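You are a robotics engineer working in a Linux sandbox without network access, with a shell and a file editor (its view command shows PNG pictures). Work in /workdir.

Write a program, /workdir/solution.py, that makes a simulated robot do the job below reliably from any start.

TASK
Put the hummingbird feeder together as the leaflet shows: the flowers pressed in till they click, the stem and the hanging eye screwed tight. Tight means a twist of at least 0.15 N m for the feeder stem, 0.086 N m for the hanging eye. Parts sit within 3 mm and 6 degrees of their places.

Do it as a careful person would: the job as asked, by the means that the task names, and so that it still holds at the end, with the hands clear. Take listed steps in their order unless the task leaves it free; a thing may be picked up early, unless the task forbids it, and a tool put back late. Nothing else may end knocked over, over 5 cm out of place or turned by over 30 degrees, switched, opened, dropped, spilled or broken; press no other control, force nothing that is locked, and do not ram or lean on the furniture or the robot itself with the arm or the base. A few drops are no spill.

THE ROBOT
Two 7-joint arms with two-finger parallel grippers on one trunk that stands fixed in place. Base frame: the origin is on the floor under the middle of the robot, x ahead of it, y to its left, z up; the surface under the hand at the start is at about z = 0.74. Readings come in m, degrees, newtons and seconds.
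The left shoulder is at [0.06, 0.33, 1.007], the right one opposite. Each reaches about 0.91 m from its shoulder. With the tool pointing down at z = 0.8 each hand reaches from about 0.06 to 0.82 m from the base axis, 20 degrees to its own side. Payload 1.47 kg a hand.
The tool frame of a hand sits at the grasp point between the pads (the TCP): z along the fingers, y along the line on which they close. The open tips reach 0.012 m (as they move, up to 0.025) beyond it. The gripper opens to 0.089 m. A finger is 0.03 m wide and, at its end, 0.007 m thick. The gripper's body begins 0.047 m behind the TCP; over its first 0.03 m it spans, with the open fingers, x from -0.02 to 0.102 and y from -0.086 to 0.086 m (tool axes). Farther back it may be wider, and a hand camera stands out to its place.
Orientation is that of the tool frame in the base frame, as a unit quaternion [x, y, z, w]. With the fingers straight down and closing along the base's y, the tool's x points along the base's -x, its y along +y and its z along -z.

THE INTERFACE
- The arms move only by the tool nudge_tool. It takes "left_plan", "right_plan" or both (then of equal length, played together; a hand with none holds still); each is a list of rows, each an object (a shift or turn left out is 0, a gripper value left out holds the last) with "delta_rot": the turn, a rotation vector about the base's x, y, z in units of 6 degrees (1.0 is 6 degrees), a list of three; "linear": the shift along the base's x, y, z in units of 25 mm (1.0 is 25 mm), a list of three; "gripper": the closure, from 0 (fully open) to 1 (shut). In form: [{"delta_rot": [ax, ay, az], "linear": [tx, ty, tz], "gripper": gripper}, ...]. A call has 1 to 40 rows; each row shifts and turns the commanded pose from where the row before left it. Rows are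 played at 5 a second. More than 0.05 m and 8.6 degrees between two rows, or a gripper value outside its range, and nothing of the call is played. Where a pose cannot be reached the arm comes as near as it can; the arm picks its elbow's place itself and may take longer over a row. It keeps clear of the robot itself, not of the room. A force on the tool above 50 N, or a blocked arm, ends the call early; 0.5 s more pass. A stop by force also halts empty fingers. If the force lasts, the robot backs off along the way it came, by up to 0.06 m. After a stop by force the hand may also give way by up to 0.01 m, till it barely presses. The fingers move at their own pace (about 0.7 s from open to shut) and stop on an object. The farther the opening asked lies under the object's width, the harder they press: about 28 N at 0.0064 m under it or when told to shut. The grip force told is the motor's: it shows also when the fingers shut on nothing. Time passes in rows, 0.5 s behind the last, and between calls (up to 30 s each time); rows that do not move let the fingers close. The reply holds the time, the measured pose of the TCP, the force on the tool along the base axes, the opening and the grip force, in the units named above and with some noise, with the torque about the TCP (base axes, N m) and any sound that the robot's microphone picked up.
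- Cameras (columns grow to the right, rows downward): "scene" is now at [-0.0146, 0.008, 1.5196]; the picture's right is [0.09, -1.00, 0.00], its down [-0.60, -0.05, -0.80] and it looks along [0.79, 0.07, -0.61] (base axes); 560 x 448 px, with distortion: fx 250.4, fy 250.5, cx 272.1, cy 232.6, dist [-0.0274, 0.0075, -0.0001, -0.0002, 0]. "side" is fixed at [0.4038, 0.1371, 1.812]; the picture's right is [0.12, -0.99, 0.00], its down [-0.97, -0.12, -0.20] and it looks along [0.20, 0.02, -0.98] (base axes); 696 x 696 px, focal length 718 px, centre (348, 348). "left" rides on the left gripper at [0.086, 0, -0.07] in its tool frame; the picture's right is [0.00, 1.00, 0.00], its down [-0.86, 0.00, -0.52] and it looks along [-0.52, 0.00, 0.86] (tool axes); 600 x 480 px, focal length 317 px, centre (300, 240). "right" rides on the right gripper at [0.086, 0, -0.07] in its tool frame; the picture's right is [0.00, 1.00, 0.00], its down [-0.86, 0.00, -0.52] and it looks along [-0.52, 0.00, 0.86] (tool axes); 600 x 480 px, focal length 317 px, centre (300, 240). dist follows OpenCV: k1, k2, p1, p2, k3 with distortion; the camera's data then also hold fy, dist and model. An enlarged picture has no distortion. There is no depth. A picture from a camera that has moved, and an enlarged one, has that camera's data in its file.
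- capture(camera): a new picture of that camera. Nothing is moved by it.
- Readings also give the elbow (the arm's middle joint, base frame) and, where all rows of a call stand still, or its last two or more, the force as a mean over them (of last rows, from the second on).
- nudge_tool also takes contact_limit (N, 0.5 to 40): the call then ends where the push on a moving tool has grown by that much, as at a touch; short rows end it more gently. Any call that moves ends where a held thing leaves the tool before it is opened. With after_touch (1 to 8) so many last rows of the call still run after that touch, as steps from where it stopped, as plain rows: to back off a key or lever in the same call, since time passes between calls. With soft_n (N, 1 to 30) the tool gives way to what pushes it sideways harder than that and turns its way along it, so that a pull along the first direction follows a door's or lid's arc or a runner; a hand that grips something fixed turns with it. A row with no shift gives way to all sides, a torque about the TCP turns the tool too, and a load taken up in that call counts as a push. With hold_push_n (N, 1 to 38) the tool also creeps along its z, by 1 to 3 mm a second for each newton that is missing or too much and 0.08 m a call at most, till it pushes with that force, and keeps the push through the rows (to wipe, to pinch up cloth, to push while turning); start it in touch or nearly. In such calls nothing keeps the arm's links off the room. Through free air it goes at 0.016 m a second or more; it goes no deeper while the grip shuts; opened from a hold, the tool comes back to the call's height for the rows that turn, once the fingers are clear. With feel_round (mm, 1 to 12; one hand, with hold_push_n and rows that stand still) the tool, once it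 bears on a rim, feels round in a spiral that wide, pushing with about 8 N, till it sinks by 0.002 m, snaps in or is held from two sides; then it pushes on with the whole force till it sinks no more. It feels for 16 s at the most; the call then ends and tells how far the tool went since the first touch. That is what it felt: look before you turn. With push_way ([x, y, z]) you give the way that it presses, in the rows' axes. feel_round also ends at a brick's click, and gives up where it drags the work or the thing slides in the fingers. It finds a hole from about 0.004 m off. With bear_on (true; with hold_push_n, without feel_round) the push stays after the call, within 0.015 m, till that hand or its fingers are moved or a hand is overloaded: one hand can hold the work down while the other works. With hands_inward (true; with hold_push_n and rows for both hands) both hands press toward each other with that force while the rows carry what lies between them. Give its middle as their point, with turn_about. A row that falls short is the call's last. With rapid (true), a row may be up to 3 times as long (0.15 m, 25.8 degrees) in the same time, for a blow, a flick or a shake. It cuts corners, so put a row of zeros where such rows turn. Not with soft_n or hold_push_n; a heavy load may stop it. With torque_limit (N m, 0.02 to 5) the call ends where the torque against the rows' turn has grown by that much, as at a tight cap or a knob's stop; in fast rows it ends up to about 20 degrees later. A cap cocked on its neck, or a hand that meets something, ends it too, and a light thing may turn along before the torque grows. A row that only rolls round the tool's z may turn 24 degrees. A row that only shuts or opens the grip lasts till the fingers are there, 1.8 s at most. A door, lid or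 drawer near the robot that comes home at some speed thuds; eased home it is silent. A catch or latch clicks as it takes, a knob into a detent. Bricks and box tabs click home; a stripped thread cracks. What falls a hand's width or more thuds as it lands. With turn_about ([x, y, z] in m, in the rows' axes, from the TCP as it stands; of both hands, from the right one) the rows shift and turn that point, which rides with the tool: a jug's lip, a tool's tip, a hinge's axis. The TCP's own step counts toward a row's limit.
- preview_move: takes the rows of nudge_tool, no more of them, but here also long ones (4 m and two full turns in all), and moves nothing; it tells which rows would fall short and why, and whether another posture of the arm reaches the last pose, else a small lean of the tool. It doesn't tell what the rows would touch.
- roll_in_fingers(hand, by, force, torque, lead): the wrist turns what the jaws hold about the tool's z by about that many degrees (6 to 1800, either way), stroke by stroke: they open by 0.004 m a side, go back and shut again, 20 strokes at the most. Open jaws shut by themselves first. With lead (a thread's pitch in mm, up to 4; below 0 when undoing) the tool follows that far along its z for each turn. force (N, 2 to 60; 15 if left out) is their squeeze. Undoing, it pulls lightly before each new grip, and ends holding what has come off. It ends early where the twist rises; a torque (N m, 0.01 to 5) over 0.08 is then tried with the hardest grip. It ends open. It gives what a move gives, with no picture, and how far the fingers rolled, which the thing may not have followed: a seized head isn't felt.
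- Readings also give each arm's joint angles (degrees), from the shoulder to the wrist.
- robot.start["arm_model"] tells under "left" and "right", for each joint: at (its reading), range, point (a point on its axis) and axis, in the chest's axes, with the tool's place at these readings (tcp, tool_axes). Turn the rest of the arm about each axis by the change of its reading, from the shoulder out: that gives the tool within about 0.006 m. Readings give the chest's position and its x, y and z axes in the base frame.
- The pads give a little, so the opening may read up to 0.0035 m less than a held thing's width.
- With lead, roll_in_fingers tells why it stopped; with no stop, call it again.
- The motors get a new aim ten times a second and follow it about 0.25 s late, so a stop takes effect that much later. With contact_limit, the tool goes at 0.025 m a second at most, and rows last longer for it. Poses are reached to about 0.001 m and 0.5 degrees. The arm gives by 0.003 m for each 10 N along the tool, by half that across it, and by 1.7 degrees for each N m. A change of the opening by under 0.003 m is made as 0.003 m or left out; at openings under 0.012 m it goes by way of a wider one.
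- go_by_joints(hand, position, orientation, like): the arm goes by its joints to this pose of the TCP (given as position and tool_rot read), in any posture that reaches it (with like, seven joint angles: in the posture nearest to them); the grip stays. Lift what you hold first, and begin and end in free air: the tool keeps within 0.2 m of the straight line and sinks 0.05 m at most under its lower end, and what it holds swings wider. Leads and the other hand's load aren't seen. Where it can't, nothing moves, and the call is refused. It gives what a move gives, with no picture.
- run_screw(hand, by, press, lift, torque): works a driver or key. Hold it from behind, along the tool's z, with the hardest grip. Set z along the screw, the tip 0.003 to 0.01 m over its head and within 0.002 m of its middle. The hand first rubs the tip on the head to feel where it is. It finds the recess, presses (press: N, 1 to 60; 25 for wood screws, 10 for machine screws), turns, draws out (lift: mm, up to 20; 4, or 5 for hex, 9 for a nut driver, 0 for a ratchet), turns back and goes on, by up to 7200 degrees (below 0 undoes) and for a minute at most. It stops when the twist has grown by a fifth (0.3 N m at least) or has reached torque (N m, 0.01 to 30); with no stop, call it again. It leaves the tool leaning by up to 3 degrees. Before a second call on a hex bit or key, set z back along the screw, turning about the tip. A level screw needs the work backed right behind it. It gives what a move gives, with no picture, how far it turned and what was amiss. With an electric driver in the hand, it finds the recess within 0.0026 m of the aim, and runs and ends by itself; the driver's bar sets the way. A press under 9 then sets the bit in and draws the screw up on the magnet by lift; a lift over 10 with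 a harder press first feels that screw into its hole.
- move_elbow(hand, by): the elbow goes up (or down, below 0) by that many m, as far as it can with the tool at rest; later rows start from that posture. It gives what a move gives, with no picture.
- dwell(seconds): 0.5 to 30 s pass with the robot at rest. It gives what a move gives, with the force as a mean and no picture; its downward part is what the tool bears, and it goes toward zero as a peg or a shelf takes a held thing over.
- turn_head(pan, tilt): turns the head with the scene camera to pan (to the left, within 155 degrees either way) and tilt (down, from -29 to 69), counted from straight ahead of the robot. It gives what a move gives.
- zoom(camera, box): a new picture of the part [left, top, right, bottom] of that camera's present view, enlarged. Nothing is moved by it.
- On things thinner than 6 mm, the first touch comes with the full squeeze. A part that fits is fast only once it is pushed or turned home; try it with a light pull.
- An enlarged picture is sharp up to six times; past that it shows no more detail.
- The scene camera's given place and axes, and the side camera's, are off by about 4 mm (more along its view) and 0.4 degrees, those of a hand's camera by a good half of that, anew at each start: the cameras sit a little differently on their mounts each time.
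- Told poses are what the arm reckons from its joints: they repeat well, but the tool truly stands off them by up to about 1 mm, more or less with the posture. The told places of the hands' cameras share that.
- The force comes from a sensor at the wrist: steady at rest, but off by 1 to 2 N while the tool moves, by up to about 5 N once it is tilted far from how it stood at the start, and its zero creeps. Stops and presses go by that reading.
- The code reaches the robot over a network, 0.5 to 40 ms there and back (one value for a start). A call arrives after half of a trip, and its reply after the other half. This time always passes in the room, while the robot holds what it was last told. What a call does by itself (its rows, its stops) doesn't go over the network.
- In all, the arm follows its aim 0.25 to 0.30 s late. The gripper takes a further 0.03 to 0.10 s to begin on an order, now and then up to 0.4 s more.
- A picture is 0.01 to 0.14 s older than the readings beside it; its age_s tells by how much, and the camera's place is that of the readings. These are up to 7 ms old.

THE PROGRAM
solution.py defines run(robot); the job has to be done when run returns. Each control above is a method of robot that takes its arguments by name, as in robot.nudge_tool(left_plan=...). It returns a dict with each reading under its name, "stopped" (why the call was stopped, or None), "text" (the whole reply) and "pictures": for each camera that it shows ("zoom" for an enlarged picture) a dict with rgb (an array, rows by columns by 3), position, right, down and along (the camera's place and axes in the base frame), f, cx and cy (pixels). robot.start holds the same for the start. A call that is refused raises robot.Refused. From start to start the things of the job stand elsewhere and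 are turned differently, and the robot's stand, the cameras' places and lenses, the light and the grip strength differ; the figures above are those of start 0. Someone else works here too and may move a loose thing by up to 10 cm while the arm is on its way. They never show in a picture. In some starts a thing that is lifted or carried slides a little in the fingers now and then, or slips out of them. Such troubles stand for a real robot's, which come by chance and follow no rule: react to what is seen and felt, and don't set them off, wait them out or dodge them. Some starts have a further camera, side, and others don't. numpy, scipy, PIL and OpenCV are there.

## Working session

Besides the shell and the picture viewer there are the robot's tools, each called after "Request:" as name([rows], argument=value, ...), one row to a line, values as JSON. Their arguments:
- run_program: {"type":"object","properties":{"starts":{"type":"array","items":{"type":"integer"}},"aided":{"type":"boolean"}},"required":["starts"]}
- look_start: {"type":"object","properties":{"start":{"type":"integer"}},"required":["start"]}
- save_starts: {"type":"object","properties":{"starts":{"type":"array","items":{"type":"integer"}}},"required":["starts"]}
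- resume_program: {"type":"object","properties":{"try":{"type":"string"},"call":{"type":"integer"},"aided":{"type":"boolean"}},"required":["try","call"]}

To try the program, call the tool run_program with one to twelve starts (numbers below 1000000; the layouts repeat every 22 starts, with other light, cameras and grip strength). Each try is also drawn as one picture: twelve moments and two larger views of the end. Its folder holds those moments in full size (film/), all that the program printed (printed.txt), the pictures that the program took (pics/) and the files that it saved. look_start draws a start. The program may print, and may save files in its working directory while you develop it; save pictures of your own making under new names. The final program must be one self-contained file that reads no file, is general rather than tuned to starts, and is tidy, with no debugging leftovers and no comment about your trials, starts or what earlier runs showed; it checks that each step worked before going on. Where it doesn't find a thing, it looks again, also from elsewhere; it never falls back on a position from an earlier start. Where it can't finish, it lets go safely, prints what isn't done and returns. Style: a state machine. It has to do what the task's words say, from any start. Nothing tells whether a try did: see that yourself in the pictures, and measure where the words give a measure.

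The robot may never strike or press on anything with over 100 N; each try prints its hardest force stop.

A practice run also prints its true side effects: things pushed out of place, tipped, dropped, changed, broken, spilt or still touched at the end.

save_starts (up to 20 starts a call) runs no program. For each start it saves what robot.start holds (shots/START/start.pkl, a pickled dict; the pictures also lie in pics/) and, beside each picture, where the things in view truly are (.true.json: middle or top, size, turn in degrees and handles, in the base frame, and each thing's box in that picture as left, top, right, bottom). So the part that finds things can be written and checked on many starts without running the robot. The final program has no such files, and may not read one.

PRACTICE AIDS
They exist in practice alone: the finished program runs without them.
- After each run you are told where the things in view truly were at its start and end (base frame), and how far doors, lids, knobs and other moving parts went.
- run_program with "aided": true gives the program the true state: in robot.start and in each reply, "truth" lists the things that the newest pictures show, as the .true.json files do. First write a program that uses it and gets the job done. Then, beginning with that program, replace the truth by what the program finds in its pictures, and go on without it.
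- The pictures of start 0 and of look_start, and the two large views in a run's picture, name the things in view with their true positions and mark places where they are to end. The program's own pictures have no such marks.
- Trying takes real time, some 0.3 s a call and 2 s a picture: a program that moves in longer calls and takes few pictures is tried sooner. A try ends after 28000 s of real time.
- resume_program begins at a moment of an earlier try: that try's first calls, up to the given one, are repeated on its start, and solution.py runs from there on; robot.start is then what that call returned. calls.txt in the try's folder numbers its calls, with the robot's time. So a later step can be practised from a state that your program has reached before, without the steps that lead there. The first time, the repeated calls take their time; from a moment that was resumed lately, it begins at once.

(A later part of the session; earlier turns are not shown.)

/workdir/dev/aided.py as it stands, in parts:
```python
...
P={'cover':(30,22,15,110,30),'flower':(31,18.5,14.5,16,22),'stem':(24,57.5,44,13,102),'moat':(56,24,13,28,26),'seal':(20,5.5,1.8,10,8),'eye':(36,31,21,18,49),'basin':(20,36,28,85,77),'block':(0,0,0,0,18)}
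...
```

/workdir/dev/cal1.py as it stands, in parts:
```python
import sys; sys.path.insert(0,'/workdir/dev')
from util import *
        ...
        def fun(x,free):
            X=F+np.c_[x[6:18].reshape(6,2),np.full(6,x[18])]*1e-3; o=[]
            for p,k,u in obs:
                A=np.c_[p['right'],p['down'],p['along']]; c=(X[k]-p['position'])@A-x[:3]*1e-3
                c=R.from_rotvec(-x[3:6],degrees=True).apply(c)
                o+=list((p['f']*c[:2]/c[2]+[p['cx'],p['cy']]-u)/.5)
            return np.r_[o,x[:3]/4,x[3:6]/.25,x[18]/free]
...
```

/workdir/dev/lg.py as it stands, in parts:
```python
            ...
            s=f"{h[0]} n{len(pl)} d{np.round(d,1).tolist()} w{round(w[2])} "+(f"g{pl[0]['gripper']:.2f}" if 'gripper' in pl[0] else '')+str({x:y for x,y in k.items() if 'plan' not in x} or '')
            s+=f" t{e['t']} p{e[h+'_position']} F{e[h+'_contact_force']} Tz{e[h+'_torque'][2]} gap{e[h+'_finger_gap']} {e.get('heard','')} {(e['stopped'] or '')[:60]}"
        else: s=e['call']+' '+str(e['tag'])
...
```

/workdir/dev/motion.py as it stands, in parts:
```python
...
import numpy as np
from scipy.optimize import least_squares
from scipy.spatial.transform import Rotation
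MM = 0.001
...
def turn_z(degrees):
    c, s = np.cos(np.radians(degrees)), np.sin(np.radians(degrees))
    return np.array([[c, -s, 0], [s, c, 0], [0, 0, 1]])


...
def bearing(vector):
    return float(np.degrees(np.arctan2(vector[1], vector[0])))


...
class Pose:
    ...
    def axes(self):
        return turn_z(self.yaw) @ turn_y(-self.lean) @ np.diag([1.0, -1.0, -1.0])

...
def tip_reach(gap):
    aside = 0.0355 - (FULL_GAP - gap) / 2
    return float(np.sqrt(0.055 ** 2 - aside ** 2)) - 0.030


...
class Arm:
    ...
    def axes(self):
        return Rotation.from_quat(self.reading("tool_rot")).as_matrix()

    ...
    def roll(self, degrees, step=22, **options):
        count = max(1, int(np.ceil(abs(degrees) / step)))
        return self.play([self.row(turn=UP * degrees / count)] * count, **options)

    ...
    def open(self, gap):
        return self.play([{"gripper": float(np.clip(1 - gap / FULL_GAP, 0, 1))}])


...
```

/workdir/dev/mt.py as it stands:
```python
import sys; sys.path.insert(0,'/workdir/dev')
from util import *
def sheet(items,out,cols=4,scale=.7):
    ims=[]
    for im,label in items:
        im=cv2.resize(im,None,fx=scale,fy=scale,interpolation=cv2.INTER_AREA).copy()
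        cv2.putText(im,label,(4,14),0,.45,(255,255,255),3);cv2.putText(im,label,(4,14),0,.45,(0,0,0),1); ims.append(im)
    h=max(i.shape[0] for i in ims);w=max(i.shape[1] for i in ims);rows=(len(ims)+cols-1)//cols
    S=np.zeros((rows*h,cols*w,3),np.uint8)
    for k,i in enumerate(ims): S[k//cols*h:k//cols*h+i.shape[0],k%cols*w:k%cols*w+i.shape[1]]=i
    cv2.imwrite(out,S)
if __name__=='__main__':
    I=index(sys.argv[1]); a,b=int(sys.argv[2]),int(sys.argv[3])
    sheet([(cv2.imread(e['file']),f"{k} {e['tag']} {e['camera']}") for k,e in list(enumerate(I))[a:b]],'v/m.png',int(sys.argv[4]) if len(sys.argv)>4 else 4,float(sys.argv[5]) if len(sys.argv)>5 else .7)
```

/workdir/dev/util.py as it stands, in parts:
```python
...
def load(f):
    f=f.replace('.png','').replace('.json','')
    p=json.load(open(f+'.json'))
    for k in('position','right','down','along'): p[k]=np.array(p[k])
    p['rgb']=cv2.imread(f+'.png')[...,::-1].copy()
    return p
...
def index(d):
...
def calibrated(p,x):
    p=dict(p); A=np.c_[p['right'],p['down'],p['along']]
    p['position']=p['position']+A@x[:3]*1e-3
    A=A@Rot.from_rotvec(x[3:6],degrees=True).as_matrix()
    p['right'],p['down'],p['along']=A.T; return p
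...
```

View /workdir/v/m.png

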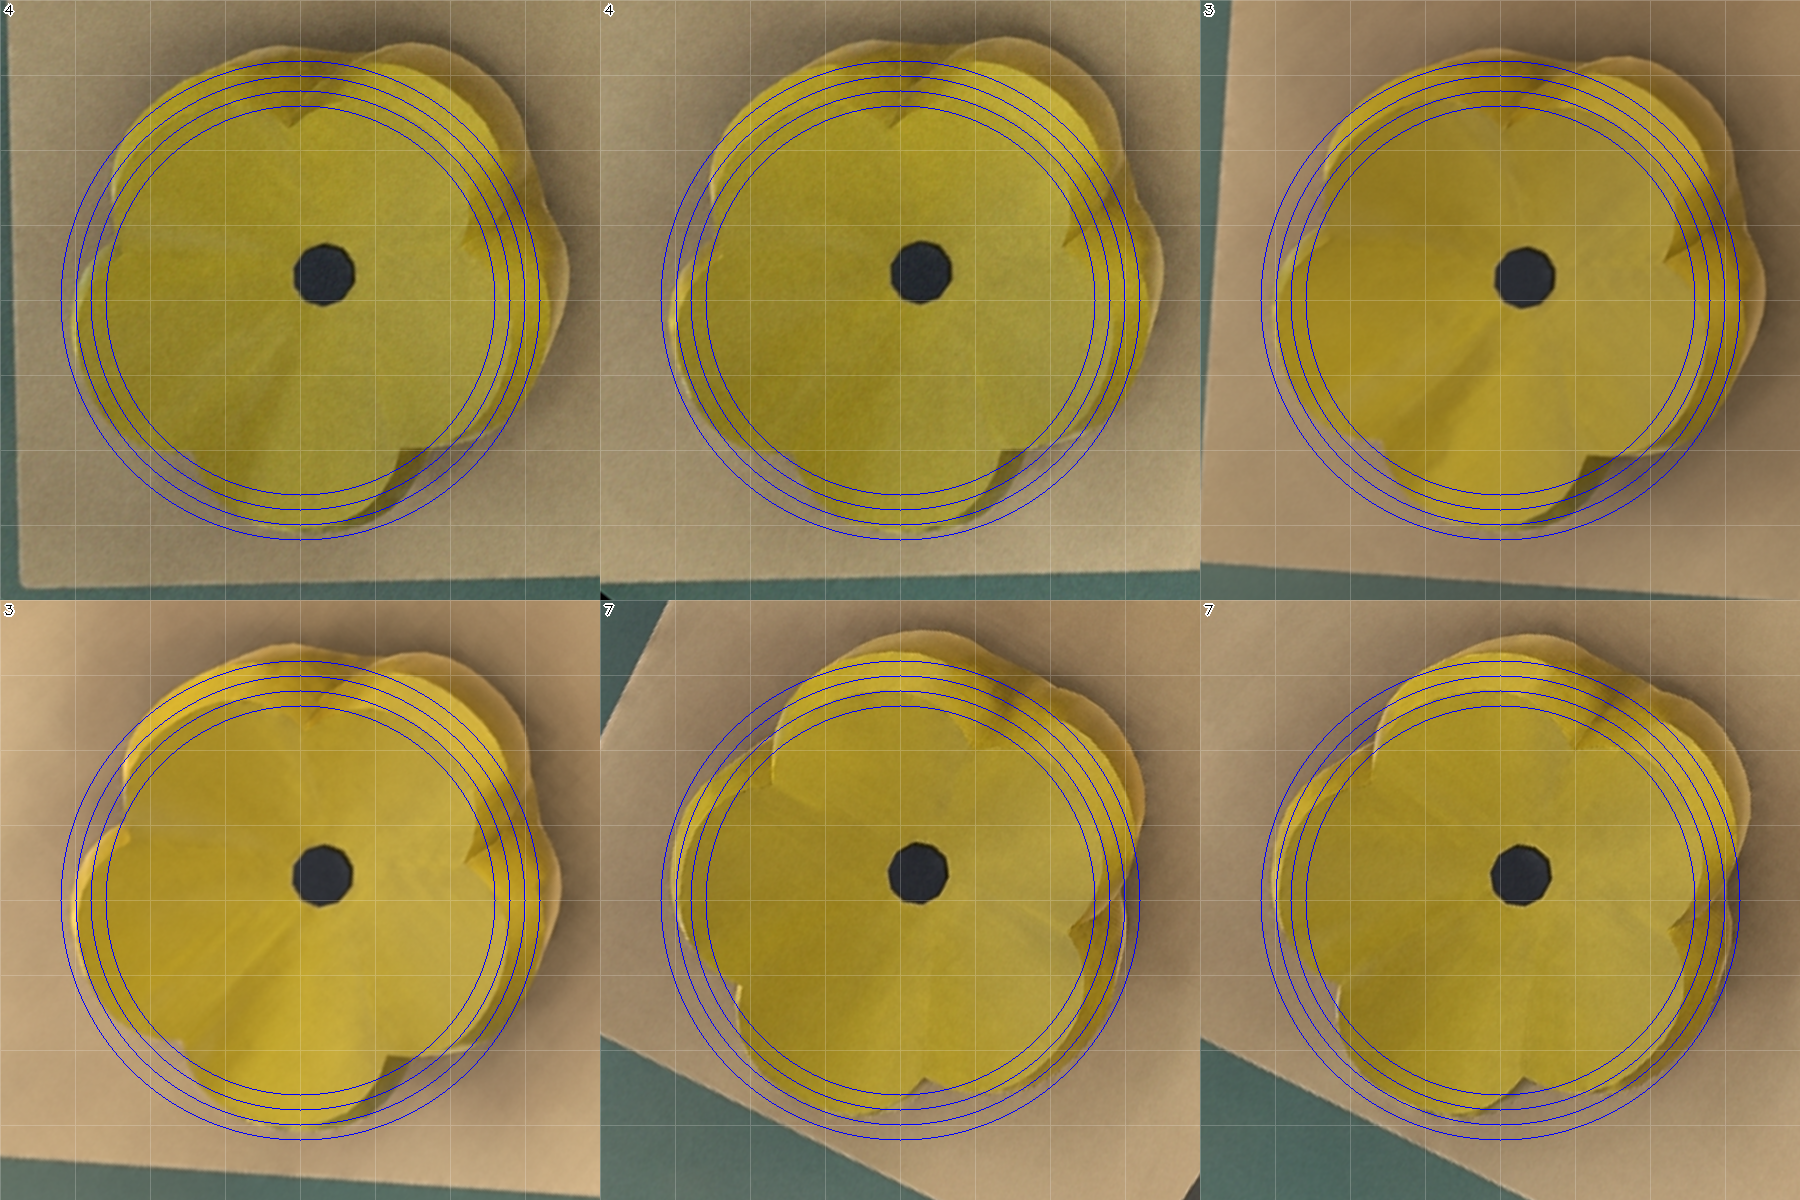

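```bash
cd /workdir
cat > dev/shapes.py <<'E'
def lathe(profile, sides=36, petals=0.0):
    """Loops of a turned body from its (radius, height) outline in mm, listed from the bottom outward and up."""
    angle = np.arange(sides) * 2 * np.pi / sides
    radius, height = np.array(profile, float).T[:, :, None]
    radius = radius * (1 - np.reshape(petals, (-1, 1)) * (1 - np.abs(np.cos(2.5 * angle))))
    return np.stack([radius * np.cos(angle), radius * np.sin(angle), height + 0 * angle], axis=2)


def hoop(radius, wire, sides=36):
    angle = np.arange(21) * np.pi / 10
    return lathe(np.c_[radius + wire * np.cos(angle), wire * np.sin(angle)], sides)


def slab(sections):
    """Loops of a bar from its cross-sections (height, half length in x, y from, y to) in mm."""
    loops = [[(half, low, z), (half, high, z), (-half, high, z), (-half, low, z)] for z, half, low, high in sections]
    loops = np.array(loops, float)
    ends = np.repeat(loops.mean(axis=1, keepdims=True), 4, axis=1)
    return np.concatenate([ends[:1], loops, ends[-1:]])


def unit(vectors):
    return vectors / np.maximum(np.linalg.norm(vectors, axis=-1, keepdims=True), 1e-12)


class Shape:
    """A surface of quads, with sample points along all edges that can show in a picture."""

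    def __init__(self, tint, *bodies, spacing=1.5):
        self.tint = tint
        quads, normals, samples = [], [], []
        for loops in bodies:
            beside = np.roll(loops, -1, axis=1)
            normal = unit(np.cross(beside[1:] - loops[:-1], loops[1:] - beside[:-1]))
            quads.append(np.stack([loops[:-1], beside[:-1], beside[1:], loops[1:]], axis=2).reshape(-1, 4, 3))
            normals.append(normal.reshape(-1, 3))
            for edges in ((loops[1:-1], beside[1:-1], normal[:-1], normal[1:]),
                          (loops[:-1], loops[1:], normal, np.roll(normal, 1, axis=1))):
                start, end, one, other = (array.reshape(-1, 3) for array in edges)
                count = np.ceil(np.linalg.norm(end - start, axis=1) / spacing).astype(int)
                edge = np.repeat(np.arange(len(count)), count)
                share = (np.arange(len(edge)) - (np.cumsum(count) - count)[edge] + 0.5) / count[edge]
                samples.append(np.c_[(start[edge] + (end - start)[edge] * share[:, None]) * MM,
                                     unit(end - start)[edge], one[edge], other[edge]])
        self.quads, self.normals = np.vstack(quads) * MM, np.vstack(normals)
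        self.points, self.tangents, self.one, self.other = np.split(np.vstack(samples), 4, axis=1)
        self.sharp = np.sum(self.one * self.other, axis=1) < 0.8
        self.corners = np.unique(self.quads.reshape(-1, 3).round(5), axis=0)


def finger_shape(gap):
    half, tip = gap / 2 / MM, tip_reach(gap) / MM
    pad = slab([(tip - 40, 14, half, half + 2), (tip - 1, 14, half, half + 2)])
    back = slab([(tip - 42, 15, half + 2, half + 7), (tip, 15, half + 2, half + 7)])
    return Shape("dark", *(body @ turn_z(angle) for body in (pad, back) for angle in (0, 180)))
E
cat > dev/vision.py <<'E'
@dataclass
class Part:
    shape: Shape
    at: np.ndarray
    axes: np.ndarray = field(default_factory=lambda: np.eye(3))

    def place(self, points):
        return self.at + np.asarray(points) @ self.axes.T

    @property
    def yaw(self):
        return bearing(self.axes[:, 0])

    @property
    def tilt(self):
        return float(np.degrees(np.arccos(np.clip(self.axes[2, 2], -1, 1))))


class Picture:
    def __init__(self, data, offset=0.0):
        self.rgb = data["rgb"]
        self.eye = np.array(data["position"]) + offset
        self.axes = np.array([data["right"], data["down"], data["along"]]).T
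        self.focal, self.centre = data["f"], np.array([data["cx"], data["cy"]]) - 0.5
        self.size = np.array(self.rgb.shape[1::-1])

    def project(self, points):
        local = (points - self.eye) @ self.axes
        return self.centre + self.focal * local[..., :2] / np.maximum(local[..., 2:], 0.01)

    def on_level(self, pixels, height):
        flat = (np.asarray(pixels, float) - self.centre) / self.focal
        ray = flat @ self.axes[:, :2].T + self.axes[:, 2]
        return self.eye + ray * (height - self.eye[2]) / ray[..., 2:]

    def scale(self, point):
        return self.focal / ((point - self.eye) @ self.axes[:, 2])

    def facing(self, part):
        quads = part.place(part.shape.quads) - self.eye
        normals = part.shape.normals @ part.axes.T
        front = np.sum(normals * quads[:, 0], axis=1) < 0
        return quads[front], normals[front]

    def hidden(self, points, parts):
        rays = (points - self.eye).astype(np.float32)
        slack = 1 - 1.2 * MM / np.linalg.norm(rays, axis=1, keepdims=True)
        hidden = np.zeros(len(points), bool)
        for part in parts:
            quads, normals = self.facing(part)
            walls = np.cross(quads, np.roll(quads, -1, axis=1)).astype(np.float32)
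            inside = np.all([rays @ walls[:, k].T <= 0 for k in range(4)], axis=0)
            nearer = np.sum(normals * quads.mean(axis=1), axis=1) > slack * (rays @ normals.T)
            hidden |= np.any(inside & nearer, axis=1)
        return hidden

    def edges(self, part, others=()):
        """The part's visible edge points, their outward directions in the picture, and which are outlines."""
        shape, view = part.shape, (self.eye - part.at) @ part.axes - part.shape.points
        one, other = np.sum(shape.one * view, axis=1) > 0, np.sum(shape.other * view, axis=1) > 0
        chosen = np.flatnonzero((one != other) | (one & other & shape.sharp))
        points = part.place(shape.points[chosen])
        pixels = self.project(points)
        along = unit(self.project(points + MM * shape.tangents[chosen] @ part.axes.T) - pixels)
        across = along[:, ::-1] * [1, -1]
        outward = self.project(points + MM * (shape.one + shape.other)[chosen] @ part.axes.T) - pixels
        across *= np.where(np.sum(across * outward, axis=1) < 0, -1, 1)[:, None]
        keep = np.all((pixels > 4) & (pixels < self.size - 5), axis=1)
        keep[keep] = ~self.hidden(points[keep], [part, *others])
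        return points[keep], across[keep], (one != other)[chosen][keep]
E
cat > dev/dv.py <<'E'
import sys; sys.path.insert(0,'/workdir/dev')
from mt import *
for m in ('motion','shapes','vision'): exec(compile(open(f'/workdir/dev/{m}.py').read(),f'dev/{m}.py','exec'))
np.set_printoptions(precision=2,suppress=True,linewidth=200)
def tool(e,p):
    A=np.c_[p['right'],p['down'],p['along']]
    s,c=np.sin(np.radians(CAMT)),np.cos(np.radians(CAMT))
    T=A@np.array([[0,1,0],[-c,0,-s],[-s,0,c]])
    return np.array(e['rd'][e['camera']+'_position']),T
CAMT=31.1
def draw(P,parts,others=(),im=None,k=1,gamma=1):
    if im is None:
        im=cv2.resize(P.rgb[...,::-1],None,fx=k,fy=k,interpolation=cv2.INTER_CUBIC); im=(255*(im/255.)**gamma).astype(np.uint8)
    for part in parts:
        X,n,o=P.edges(part,[q for q in list(parts)+list(others) if q is not part])
        for u,oo in zip((P.project(X)+.5)*k-.5,o): cv2.circle(im,tuple(np.round(u*8).astype(int)),6,(255,255,0) if oo else (255,0,255),-1,cv2.LINE_AA,3)
    return im
E
python3 - <<'E'
import sys; sys.path.insert(0,'dev')
from dv import *
# camera mount as told
for s in (2,3,4,5):
  I=index(f'data/a{s}'); ts=[]
  for e in I[3:]:
    p=load(e['file']); T=Rotation.from_quat(e['rd'][e['camera']+'_tool_rot']).as_matrix(); a=T.T@p['along']
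    ts.append([np.degrees(np.arctan2(-a[0],a[2])),*(T.T@(p['position']-e['rd'][e['camera']+'_position'])*1000)])
  print(np.mean(ts,0),np.std(ts,0),p['f'],p['rgb'].shape)
E
sed -i 's/+\[\.768\]/+[.7643]/' dev/cal1.py; python3 dev/cal1.py | awk 'NR%2==1'
```

```text
2 left 23 t [ 1.01 -1.65  5.77] rot [-0.01  0.23  0.14] dz -0.00 dxy [-0.7   1.12] rms px 0.30
2 right 18 t [-0.45  0.31  0.55] rot [0.06 0.   0.05] dz -0.00 dxy [ 0.06 -0.49] rms px 0.13
3 left 18 t [-2.31  0.25  0.27] rot [ 0.09 -0.04 -0.01] dz -0.00 dxy [-0.48  0.19] rms px 0.09
3 right 22 t [ 2.24 -0.98  0.46] rot [-0.11  0.23  0.33] dz -0.00 dxy [-0.36  0.54] rms px 0.30
4 left 21 t [ 1.88 -2.27  2.4 ] rot [ 0.04  0.02 -0.2 ] dz -0.00 dxy [-0.07 -1.13] rms px 0.21
4 right 18 t [ 0.89  1.19 -0.23] rot [ 0.05  0.03 -0.02] dz -0.00 dxy [ 0.03 -0.4 ] rms px 0.14
5 left 19 t [-0.4  -1.35  0.67] rot [-0.01  0.   -0.01] dz -0.00 dxy [0.61 0.58] rms px 0.14
5 right 23 t [ 1.67 -1.28 -1.61] rot [0.07 0.01 0.09] dz 0.00 dxy [-0.18  0.67] rms px 0.20
7 left 22 t [2.1  2.56 4.01] rot [ 0.1   0.15 -0.13] dz -0.00 dxy [-1.34  1.05] rms px 0.38
7 right 20 t [ 0.76  2.96 -1.56] rot [-0.12 -0.01 -0.01] dz 0.00 dxy [-0.36 -0.13] rms px 0.11
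9 left 22 t [-0.62 -0.7   3.8 ] rot [-0.05  0.19 -0.32] dz -0.00 dxy [-0.45  0.15] rms px 0.39
9 right 22 t [ 0.82 -0.38 -0.97] rot [ 0.24 -0.03 -0.05] dz 0.00 dxy [ 0.55 -0.54] rms px 0.10
12 left 22 t [-1.26  2.12 -2.03] rot [ 0.24  0.   -0.15] dz -0.00 dxy [-0.63  0.02] rms px 0.31
12 right 24 t [0.88 0.89 1.39] rot [ 0.12  0.16 -0.1 ] dz 0.00 dxy [ 0.   -0.26] rms px 0.30
16 left 22 t [-1.25  1.61 10.6 ] rot [ 0.07  0.15 -0.04] dz -0.00 dxy [0.97 0.95] rms px 0.57
16 right 19 t [-0.82  0.88  2.91] rot [ 0.1  -0.24  0.28] dz -0.00 dxy [0.57 0.47] rms px 0.43Traceback (most recent call last):
  File "<stdin>", line 7, in <module>
KeyError: 'scene_tool_rot'
```

```bash
cd /workdir; python3 dev/cal1.py >/dev/null; python3 - <<'E'
import sys; sys.path.insert(0,'dev')
from dv import *
for s in (2,3,4,5):
  I=index(f'data/a{s}'); ts=[]
  for e in I[3:]:
    if e['camera']=='scene': continue
    p=load(e['file']); T=Rotation.from_quat(e['rd'][e['camera']+'_tool_rot']).as_matrix(); a=T.T@p['along']
    ts.append([np.degrees(np.arctan2(-a[0],a[2])),*(T.T@(p['position']-e['rd'][e['camera']+'_position'])*1000)])
  print(np.mean(ts,0),np.std(ts,0),p['f'],p['rgb'].shape, load(I[5]['file'])['f'],load(I[9]['file'])['f'],load(I[9]['file'])['cx'])
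cal=pickle.load(open('data/cal.pkl','rb')); L=[]
for s,tag in((4,'pre seal'),(4,'gripped flower'),(4,'calib'),(3,'gripped eye'),(3,'pre flower'),(3,'over stem')):
    e=[e for e in index(f'data/a{s}') if e['tag']==tag][0]; p=load(e['file']); at,T=tool(e,p)
    P=Picture(calibrated(p,cal[s,e['camera']])); 
    L.append((draw(P,[Part(finger_shape(e['rd'][e['camera']+'_finger_gap']),at,T)],gamma=.6),tag))
sheet(L,'v/m.png',3,1)
E
```

```text
[ 31.18  85.4    0.45 -69.63] [0.05 0.3  0.35 0.32] 317.4 (480, 600, 3) 317.4 317.4 300.0
[ 31.11  85.26   0.08 -69.81] [0.06 0.27 0.25 0.33] 1238.8 (480, 600, 3) 317.4 317.4 300.0
[ 31.2   86.14   0.07 -69.58] [0.06 0.3  0.36 0.43] 1259.2 (480, 600, 3) 317.4 317.4 300.0
[ 31.15  86.02  -0.14 -69.72] [0.06 0.25 0.23 0.26] 317.4 (480, 600, 3) 317.4 317.4 300.0
```

View /workdir/v/m.png

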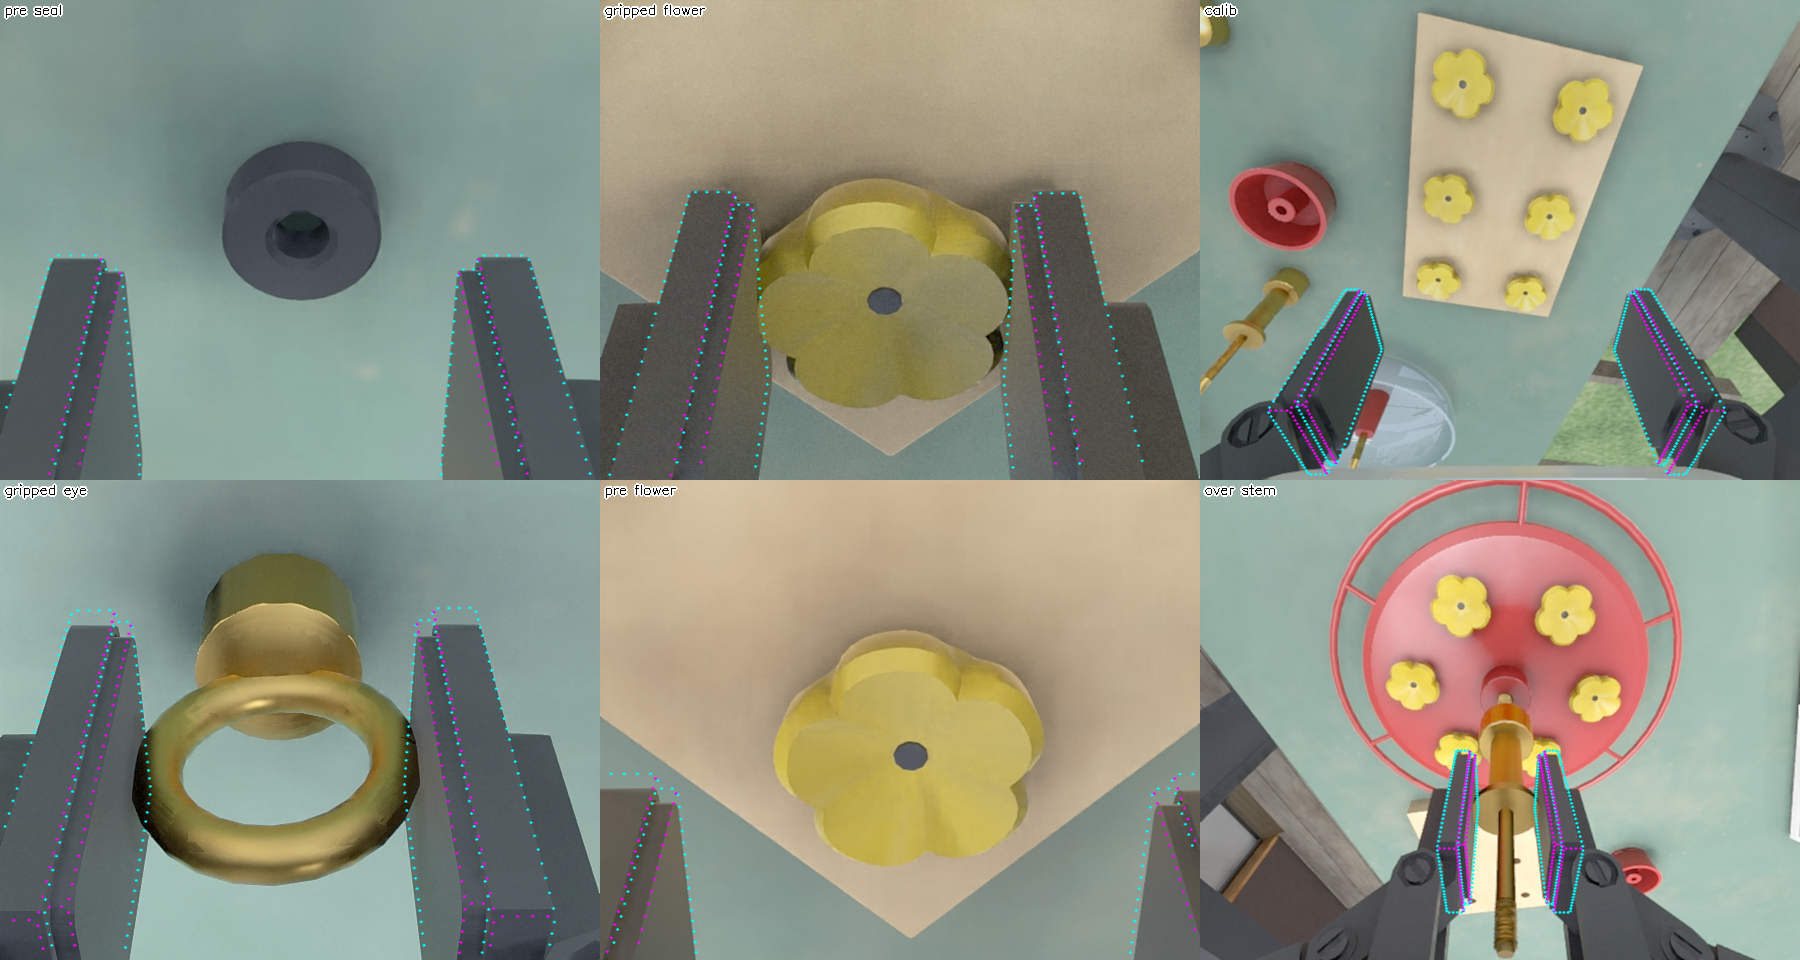

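```bash
cd /workdir; python3 - <<'E'
s=open('dev/vision.py').read()
s=s.replace('''        self.size = np.array(self.rgb.shape[1::-1])
''','''        self.size = np.array(self.rgb.shape[1::-1])
        red, green, blue = cv2.split(cv2.GaussianBlur(self.rgb.astype(np.float32), (0, 0), 0.7))
        self.tints = {"red": 1.5 * (red - green) / (red + green + 20),
                      "gold": 2.5 * (green - blue) / (green + blue + 30),
                      "dark": -np.sqrt(red + green + blue + 30) / 9}
''')
s+='''
    def evidence(self, tint, pixels, across, outline, step):
        """Edge strength at taps along each edge point's outward direction."""
        taps = (pixels[:, None] + TAPS[:, None] * step * across[:, None]).astype(np.float32)
        own, shade = (gaussian_filter1d(cv2.remap(self.tints[name], taps, None, cv2.INTER_LINEAR,
                                                  borderMode=cv2.BORDER_REPLICATE), 1.2, order=1) * 3
                      for name in (tint, "dark"))
        return np.where(outline[:, None], np.maximum(-own, 0) + 0.3 * np.abs(shade), np.abs(shade))


TAPS = np.arange(-24, 25)


def align(pictures, part, slack, others=(), search=8 * MM):
    """Fits the part's edges to the pictures. slack: doubt in x, y, z (mm) and about x, y, z (degrees).

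    Returns the fitted part and the share of its outline that was found in place.
    """
    slack = np.maximum(np.array(slack, float), 1e-4)
    middle = part.shape.corners.mean(axis=0)
    total, support = np.zeros(6), 0.0
    for sweep, span in enumerate((search, search / 3, 0, 0)):
        pivot, tables = part.place(middle), []
        for picture in pictures:
            points, across, outline = picture.edges(part, others)
            if len(points) < 8:
                continue
            pixels = picture.project(points)
            step = max(span * picture.scale(pivot) / TAPS[-1], 0.5, picture.focal / 2000)
            moves = [MM * axis + 0 * points for axis in np.eye(3)]
            moves += [np.radians(1) * np.cross(axis, points - pivot) for axis in np.eye(3)]
            slopes = np.array([np.sum((picture.project(points + move / 10) - pixels) * across, axis=1)
                               for move in moves]).T * 10 / step
            strength = picture.evidence(part.shape.tint, pixels, across, outline, step)
            guess = np.zeros(len(points))
            if sweep == 0:
                shifts = np.stack(np.meshgrid(TAPS[2:-2], TAPS[2:-2]), axis=-1).reshape(-1, 2)
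                shifts = shifts[np.hypot(*shifts.T) < TAPS[-2]]
                taps = np.round(shifts @ across.T).astype(int) - TAPS[0]
                votes = (strength / (strength + 0.2))[np.arange(len(points)), taps].mean(axis=1)
                guess = across @ shifts[np.argmax(votes * (1 - 0.15 * np.sum(shifts ** 2, axis=1) / TAPS[-1] ** 2))]
            tables.append((strength, slopes, guess, outline))
        if not tables:
            return part, 0.0
        strength, slopes, guess, outline = (np.concatenate(column) for column in zip(*tables))
        for width in (4, 4, 3, 3, 2, 2, 2, 2):
            pull = strength ** 2 * np.exp(-0.5 * ((TAPS - guess[:, None]) / width) ** 2) + 1e-12
            found = pull @ TAPS / pull.sum(axis=1)
            weight = pull.max(axis=1) / (pull.max(axis=1) + 0.1 ** 2)
            weighted = slopes.T * weight * min(1, 60 / len(weight)) / 2
            change = np.linalg.solve(weighted @ slopes + np.diag(slack ** -2), weighted @ found - total / slack ** 2)
            guess = slopes @ change
        total += change
        turn = Rotation.from_rotvec(change[3:], degrees=True).as_matrix()
        part = replace(part, at=pivot + change[:3] * MM + turn @ (part.at - pivot), axes=turn @ part.axes)
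        support = float(np.mean((weight > 0.3)[outline] & (np.abs(found - guess) < 1)[outline]))
    return part, support
'''
open('dev/vision.py','w').write(s)
s=open('dev/motion.py').read().replace("from scipy.optimize import least_squares","from scipy.ndimage import gaussian_filter1d")
open('dev/motion.py','w').write(s)
E
sed -i 's/CAMT=31.1/CAMT=31.15/' dev/dv.py
cat > dev/t1.py <<'E'
import sys,time; sys.path.insert(0,'dev')
from dv import *
cal=pickle.load(open('data/cal.pkl','rb')); L=[]
for s in (2,3,4,5,7,9,12,16):
  for side in('left','right'):
    out=[]
    for e in index(f'data/a{s}'):
        if e['camera']!=side or not (e['tag']=='calib' or e['tag'] in('pre seal','pre cover','after flower','pre moat','pre eye')): continue
        p=load(e['file']); at,T=tool(e,p); gap=e['rd'][side+'_finger_gap']
        P=Picture(p); f0=Part(finger_shape(gap),at,T); t=time.time()
        f,q=align([P],f0,[5,5,5,0,0,0]); off=-(f.at-f0.at)@T*1000
        out.append([*off,gap*1000,q,time.time()-t])
        if s in(3,): print('   ',e['tag'],np.array(out[-1]))
    out=np.array(out); A=T.T@P.axes; c=cal[s,side]; fc=np.array([15,0,20])-[86,0,-70]
    print(s,side,'fing',np.median(out[:,:3],0),'sd',out[:,:3].std(0),'dots',A@c[:3]+np.cross(A@np.radians(c[3:6]),fc))
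E
python3 dev/t1.py
```

```text
2 left fing [-1.45  1.17  2.46] sd [0.62 0.35 0.48] dots [-1.6   1.43  5.77]
2 right fing [-1.55 -0.75  0.47] sd [0.3  0.25 0.7 ] dots [-0.45 -0.46  0.38]
    calib [-2.15 -2.15  0.53 88.7   0.22  0.01]
    calib [-1.72 -2.52  2.01 88.7   0.21  0.01]
    calib [-1.5  -1.63  0.47 88.7   0.09  0.01]
    calib [-1.58 -1.86  0.41 88.7   0.1   0.02]
    pre cover [-0.44 -1.89 -0.42 44.1   0.41  0.01]
    after flower [-0.99 -2.33 -0.07 36.5   0.43  0.02]
    after flower [-0.55 -2.19 -1.23 36.5   0.43  0.01]
    after flower [-1.09 -2.34 -0.95 36.5   0.42  0.01]
    after flower [-0.91 -2.04 -0.87 36.5   0.4   0.02]
    after flower [-1.04 -2.22 -0.74 36.5   0.43  0.02]
    after flower [-1.08 -1.93 -0.64 36.5   0.47  0.02]
    pre moat [-0.04 -1.48 -0.12 69.6   0.83  0.  ]
    pre seal [-0.58 -2.3   2.54 33.6   0.08  0.01]
    pre eye [-10.24  -5.55  14.55  49.6    0.5    0.  ]
3 left fing [-1.06 -2.17 -0.1 ] sd [2.43 0.94 3.87] dots [-0.21 -2.39  0.21]
    calib [-1.78  2.72  3.23 88.7   0.2   0.01]
    calib [-1.65  2.18  2.28 88.7   0.08  0.01]
    calib [-1.65  2.42  2.38 88.7   0.1   0.01]
    calib [-1.43  2.65  2.4  88.7   0.09  0.01]
    pre moat [-2.73  2.94 -3.6  69.9   0.19  0.  ]
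    pre seal [-0.5   2.78  4.4  33.9   0.04  0.01]
    pre eye [ 3.97  1.57 -1.04 49.9   0.48  0.  ]
3 right fing [-1.65  2.65  2.38] sd [2.05 0.43 2.57] dots [0.43 2.62 0.77]
4 left fing [-0.67  1.83  0.95] sd [1.89 0.42 1.19] dots [0.76 1.98 3.28]
4 right fing [-0.59  0.64 -2.6 ] sd [0.7  0.22 0.6 ] dots [-0.82  0.95 -0.75]
5 left fing [ 0.24 -0.44 -0.67] sd [0.4  0.26 0.84] dots [ 0.79 -0.39  1.26]
5 right fing [ 0.48  1.95 -0.3 ] sd [0.19 0.16 0.71] dots [ 2.05  1.67 -0.62]
7 left fing [-3.36  2.16 -1.33] sd [2.06 0.34 1.05] dots [-4.1   2.42  2.23]
7 right fing [-1.95  0.66 -3.92] sd [0.92 0.29 1.33] dots [-1.91  0.74 -3.01]
9 left fing [ 0.36 -1.05 -2.83] sd [0.49 0.43 1.1 ] dots [-1.45 -0.16  3.54]
9 right fing [-1.4   0.57  0.87] sd [0.37 0.32 0.66] dots [ 1.2   0.76 -0.34]
12 left fing [ 0.28 -1.69 -2.23] sd [0.85 0.49 1.97] dots [-0.39 -1.22 -2.54]
12 right fing [-2.94  0.05 -0.66] sd [1.59 1.15 1.89] dots [-1.29  1.21  0.88]
16 left fing [-4.12 -0.64 -0.8 ] sd [0.47 0.59 0.66] dots [-6.75 -0.95  8.33]
16 right fing [-1.79 -1.26 -0.69] sd [0.32 0.21 0.6 ] dots [-2.1  -1.36  2.16]
```

```bash
cd /workdir; python3 - <<'E'
import sys; sys.path.insert(0,'dev')
from dv import *
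cal=pickle.load(open('data/cal.pkl','rb')); L=[]
for s,tag,i in((3,'calib',5),(3,'pre seal',0),(3,'after flower',2),(9,'calib',5),(16,'calib',5),(16,'pre cover',0)):
    e=[e for e in index(f'data/a{s}') if e['tag']==tag][i]; p=load(e['file']); at,T=tool(e,p)
    P=Picture(p); f,q=align([P],Part(finger_shape(e['rd'][e['camera']+'_finger_gap']),at,T),[5,5,5,0,0,0])
    k=1 if tag=='pre seal' else 3
    im=draw(P,[f],gamma=.5,k=k)
    if k==3:
        u=P.project(f.place([0,-e['rd'][e['camera']+'_finger_gap']/2,0]))*3; y=min(int(u[1])-240,960); x=int(u[0])-300; im=im[y:y+480,x:x+600]
    L.append((im,f'{s} {tag} {q:.2f}'))
sheet(L,'v/m.png',3,1)
E
```

```text
(no output)
```

View /workdir/v/m.png

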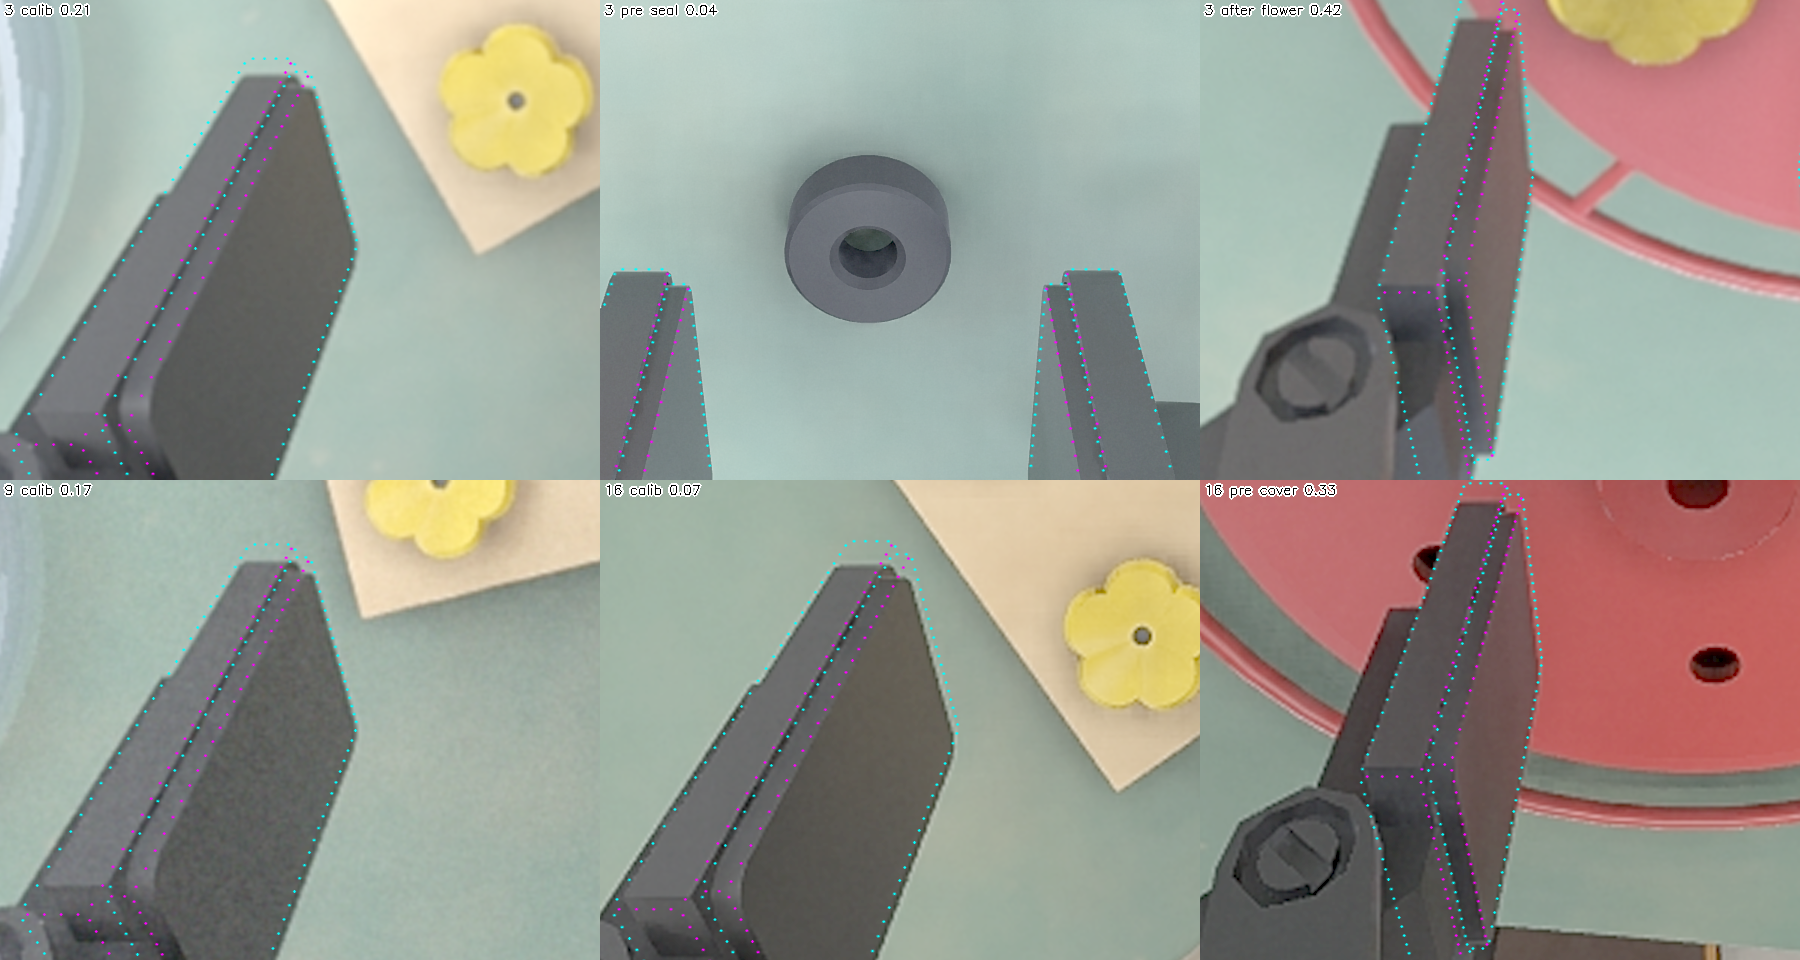

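```bash
cd /workdir; cat >> dev/dv.py <<'E'
def rect(P,origin,a,b,ar,br,res=12,grid=5,gamma=.6):
    "plane origin + s*a (right) + t*b (up), ranges in mm"
    s=np.arange(ar[0],ar[1],1/res);t=np.arange(br[1],br[0],-1/res)
    X=origin+s[None,:,None]*MM*np.array(a)+t[:,None,None]*MM*np.array(b)
    im=cv2.remap(P.rgb[...,::-1].copy(),P.project(X).astype(np.float32),None,cv2.INTER_CUBIC); im=(255*(im/255.)**gamma).astype(np.uint8); o=im.copy()
    for g in range(-300,300,grid):
        x=int(round((g-ar[0])*res));y=int(round((br[1]-g)*res))
        cv2.line(o,(x,0),(x,9999),(255,255,255),1);cv2.line(o,(0,y),(9999,y),(255,255,255),1)
        cv2.putText(im,str(g),(x-8,28),0,.35,(255,0,0),1);cv2.putText(im,str(g),(0,y+4),0,.35,(255,0,0),1)
    return cv2.addWeighted(im,.75,o,.25,0)
E
python3 - <<'E'
import sys; sys.path.insert(0,'dev')
from dv import *
cal=pickle.load(open('data/cal.pkl','rb')); L=[]
for s,tag,i in((4,'calib',1),(7,'calib',1),(2,'calib',1)):
    e=[e for e in index(f'data/a{s}') if e['tag']==tag][i]; p=load(e['file']); at,T=tool(e,p)
    P=Picture(calibrated(p,cal[s,e['camera']])); g=e['rd'][e['camera']+'_finger_gap']
    L.append((rect(P,at-T[:,1]*g/2,T[:,0],T[:,2],(-22,22),(-35,20),10),'face'))
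    L.append((rect(P,at+T[:,0]*.015,T[:,1],T[:,2],(35,70),(-35,20),10),'front'))
sheet(L,'v/m.png',4,1); print(tip_reach(g),g)
E
```

```text
0.012051129592437829 0.0888
```

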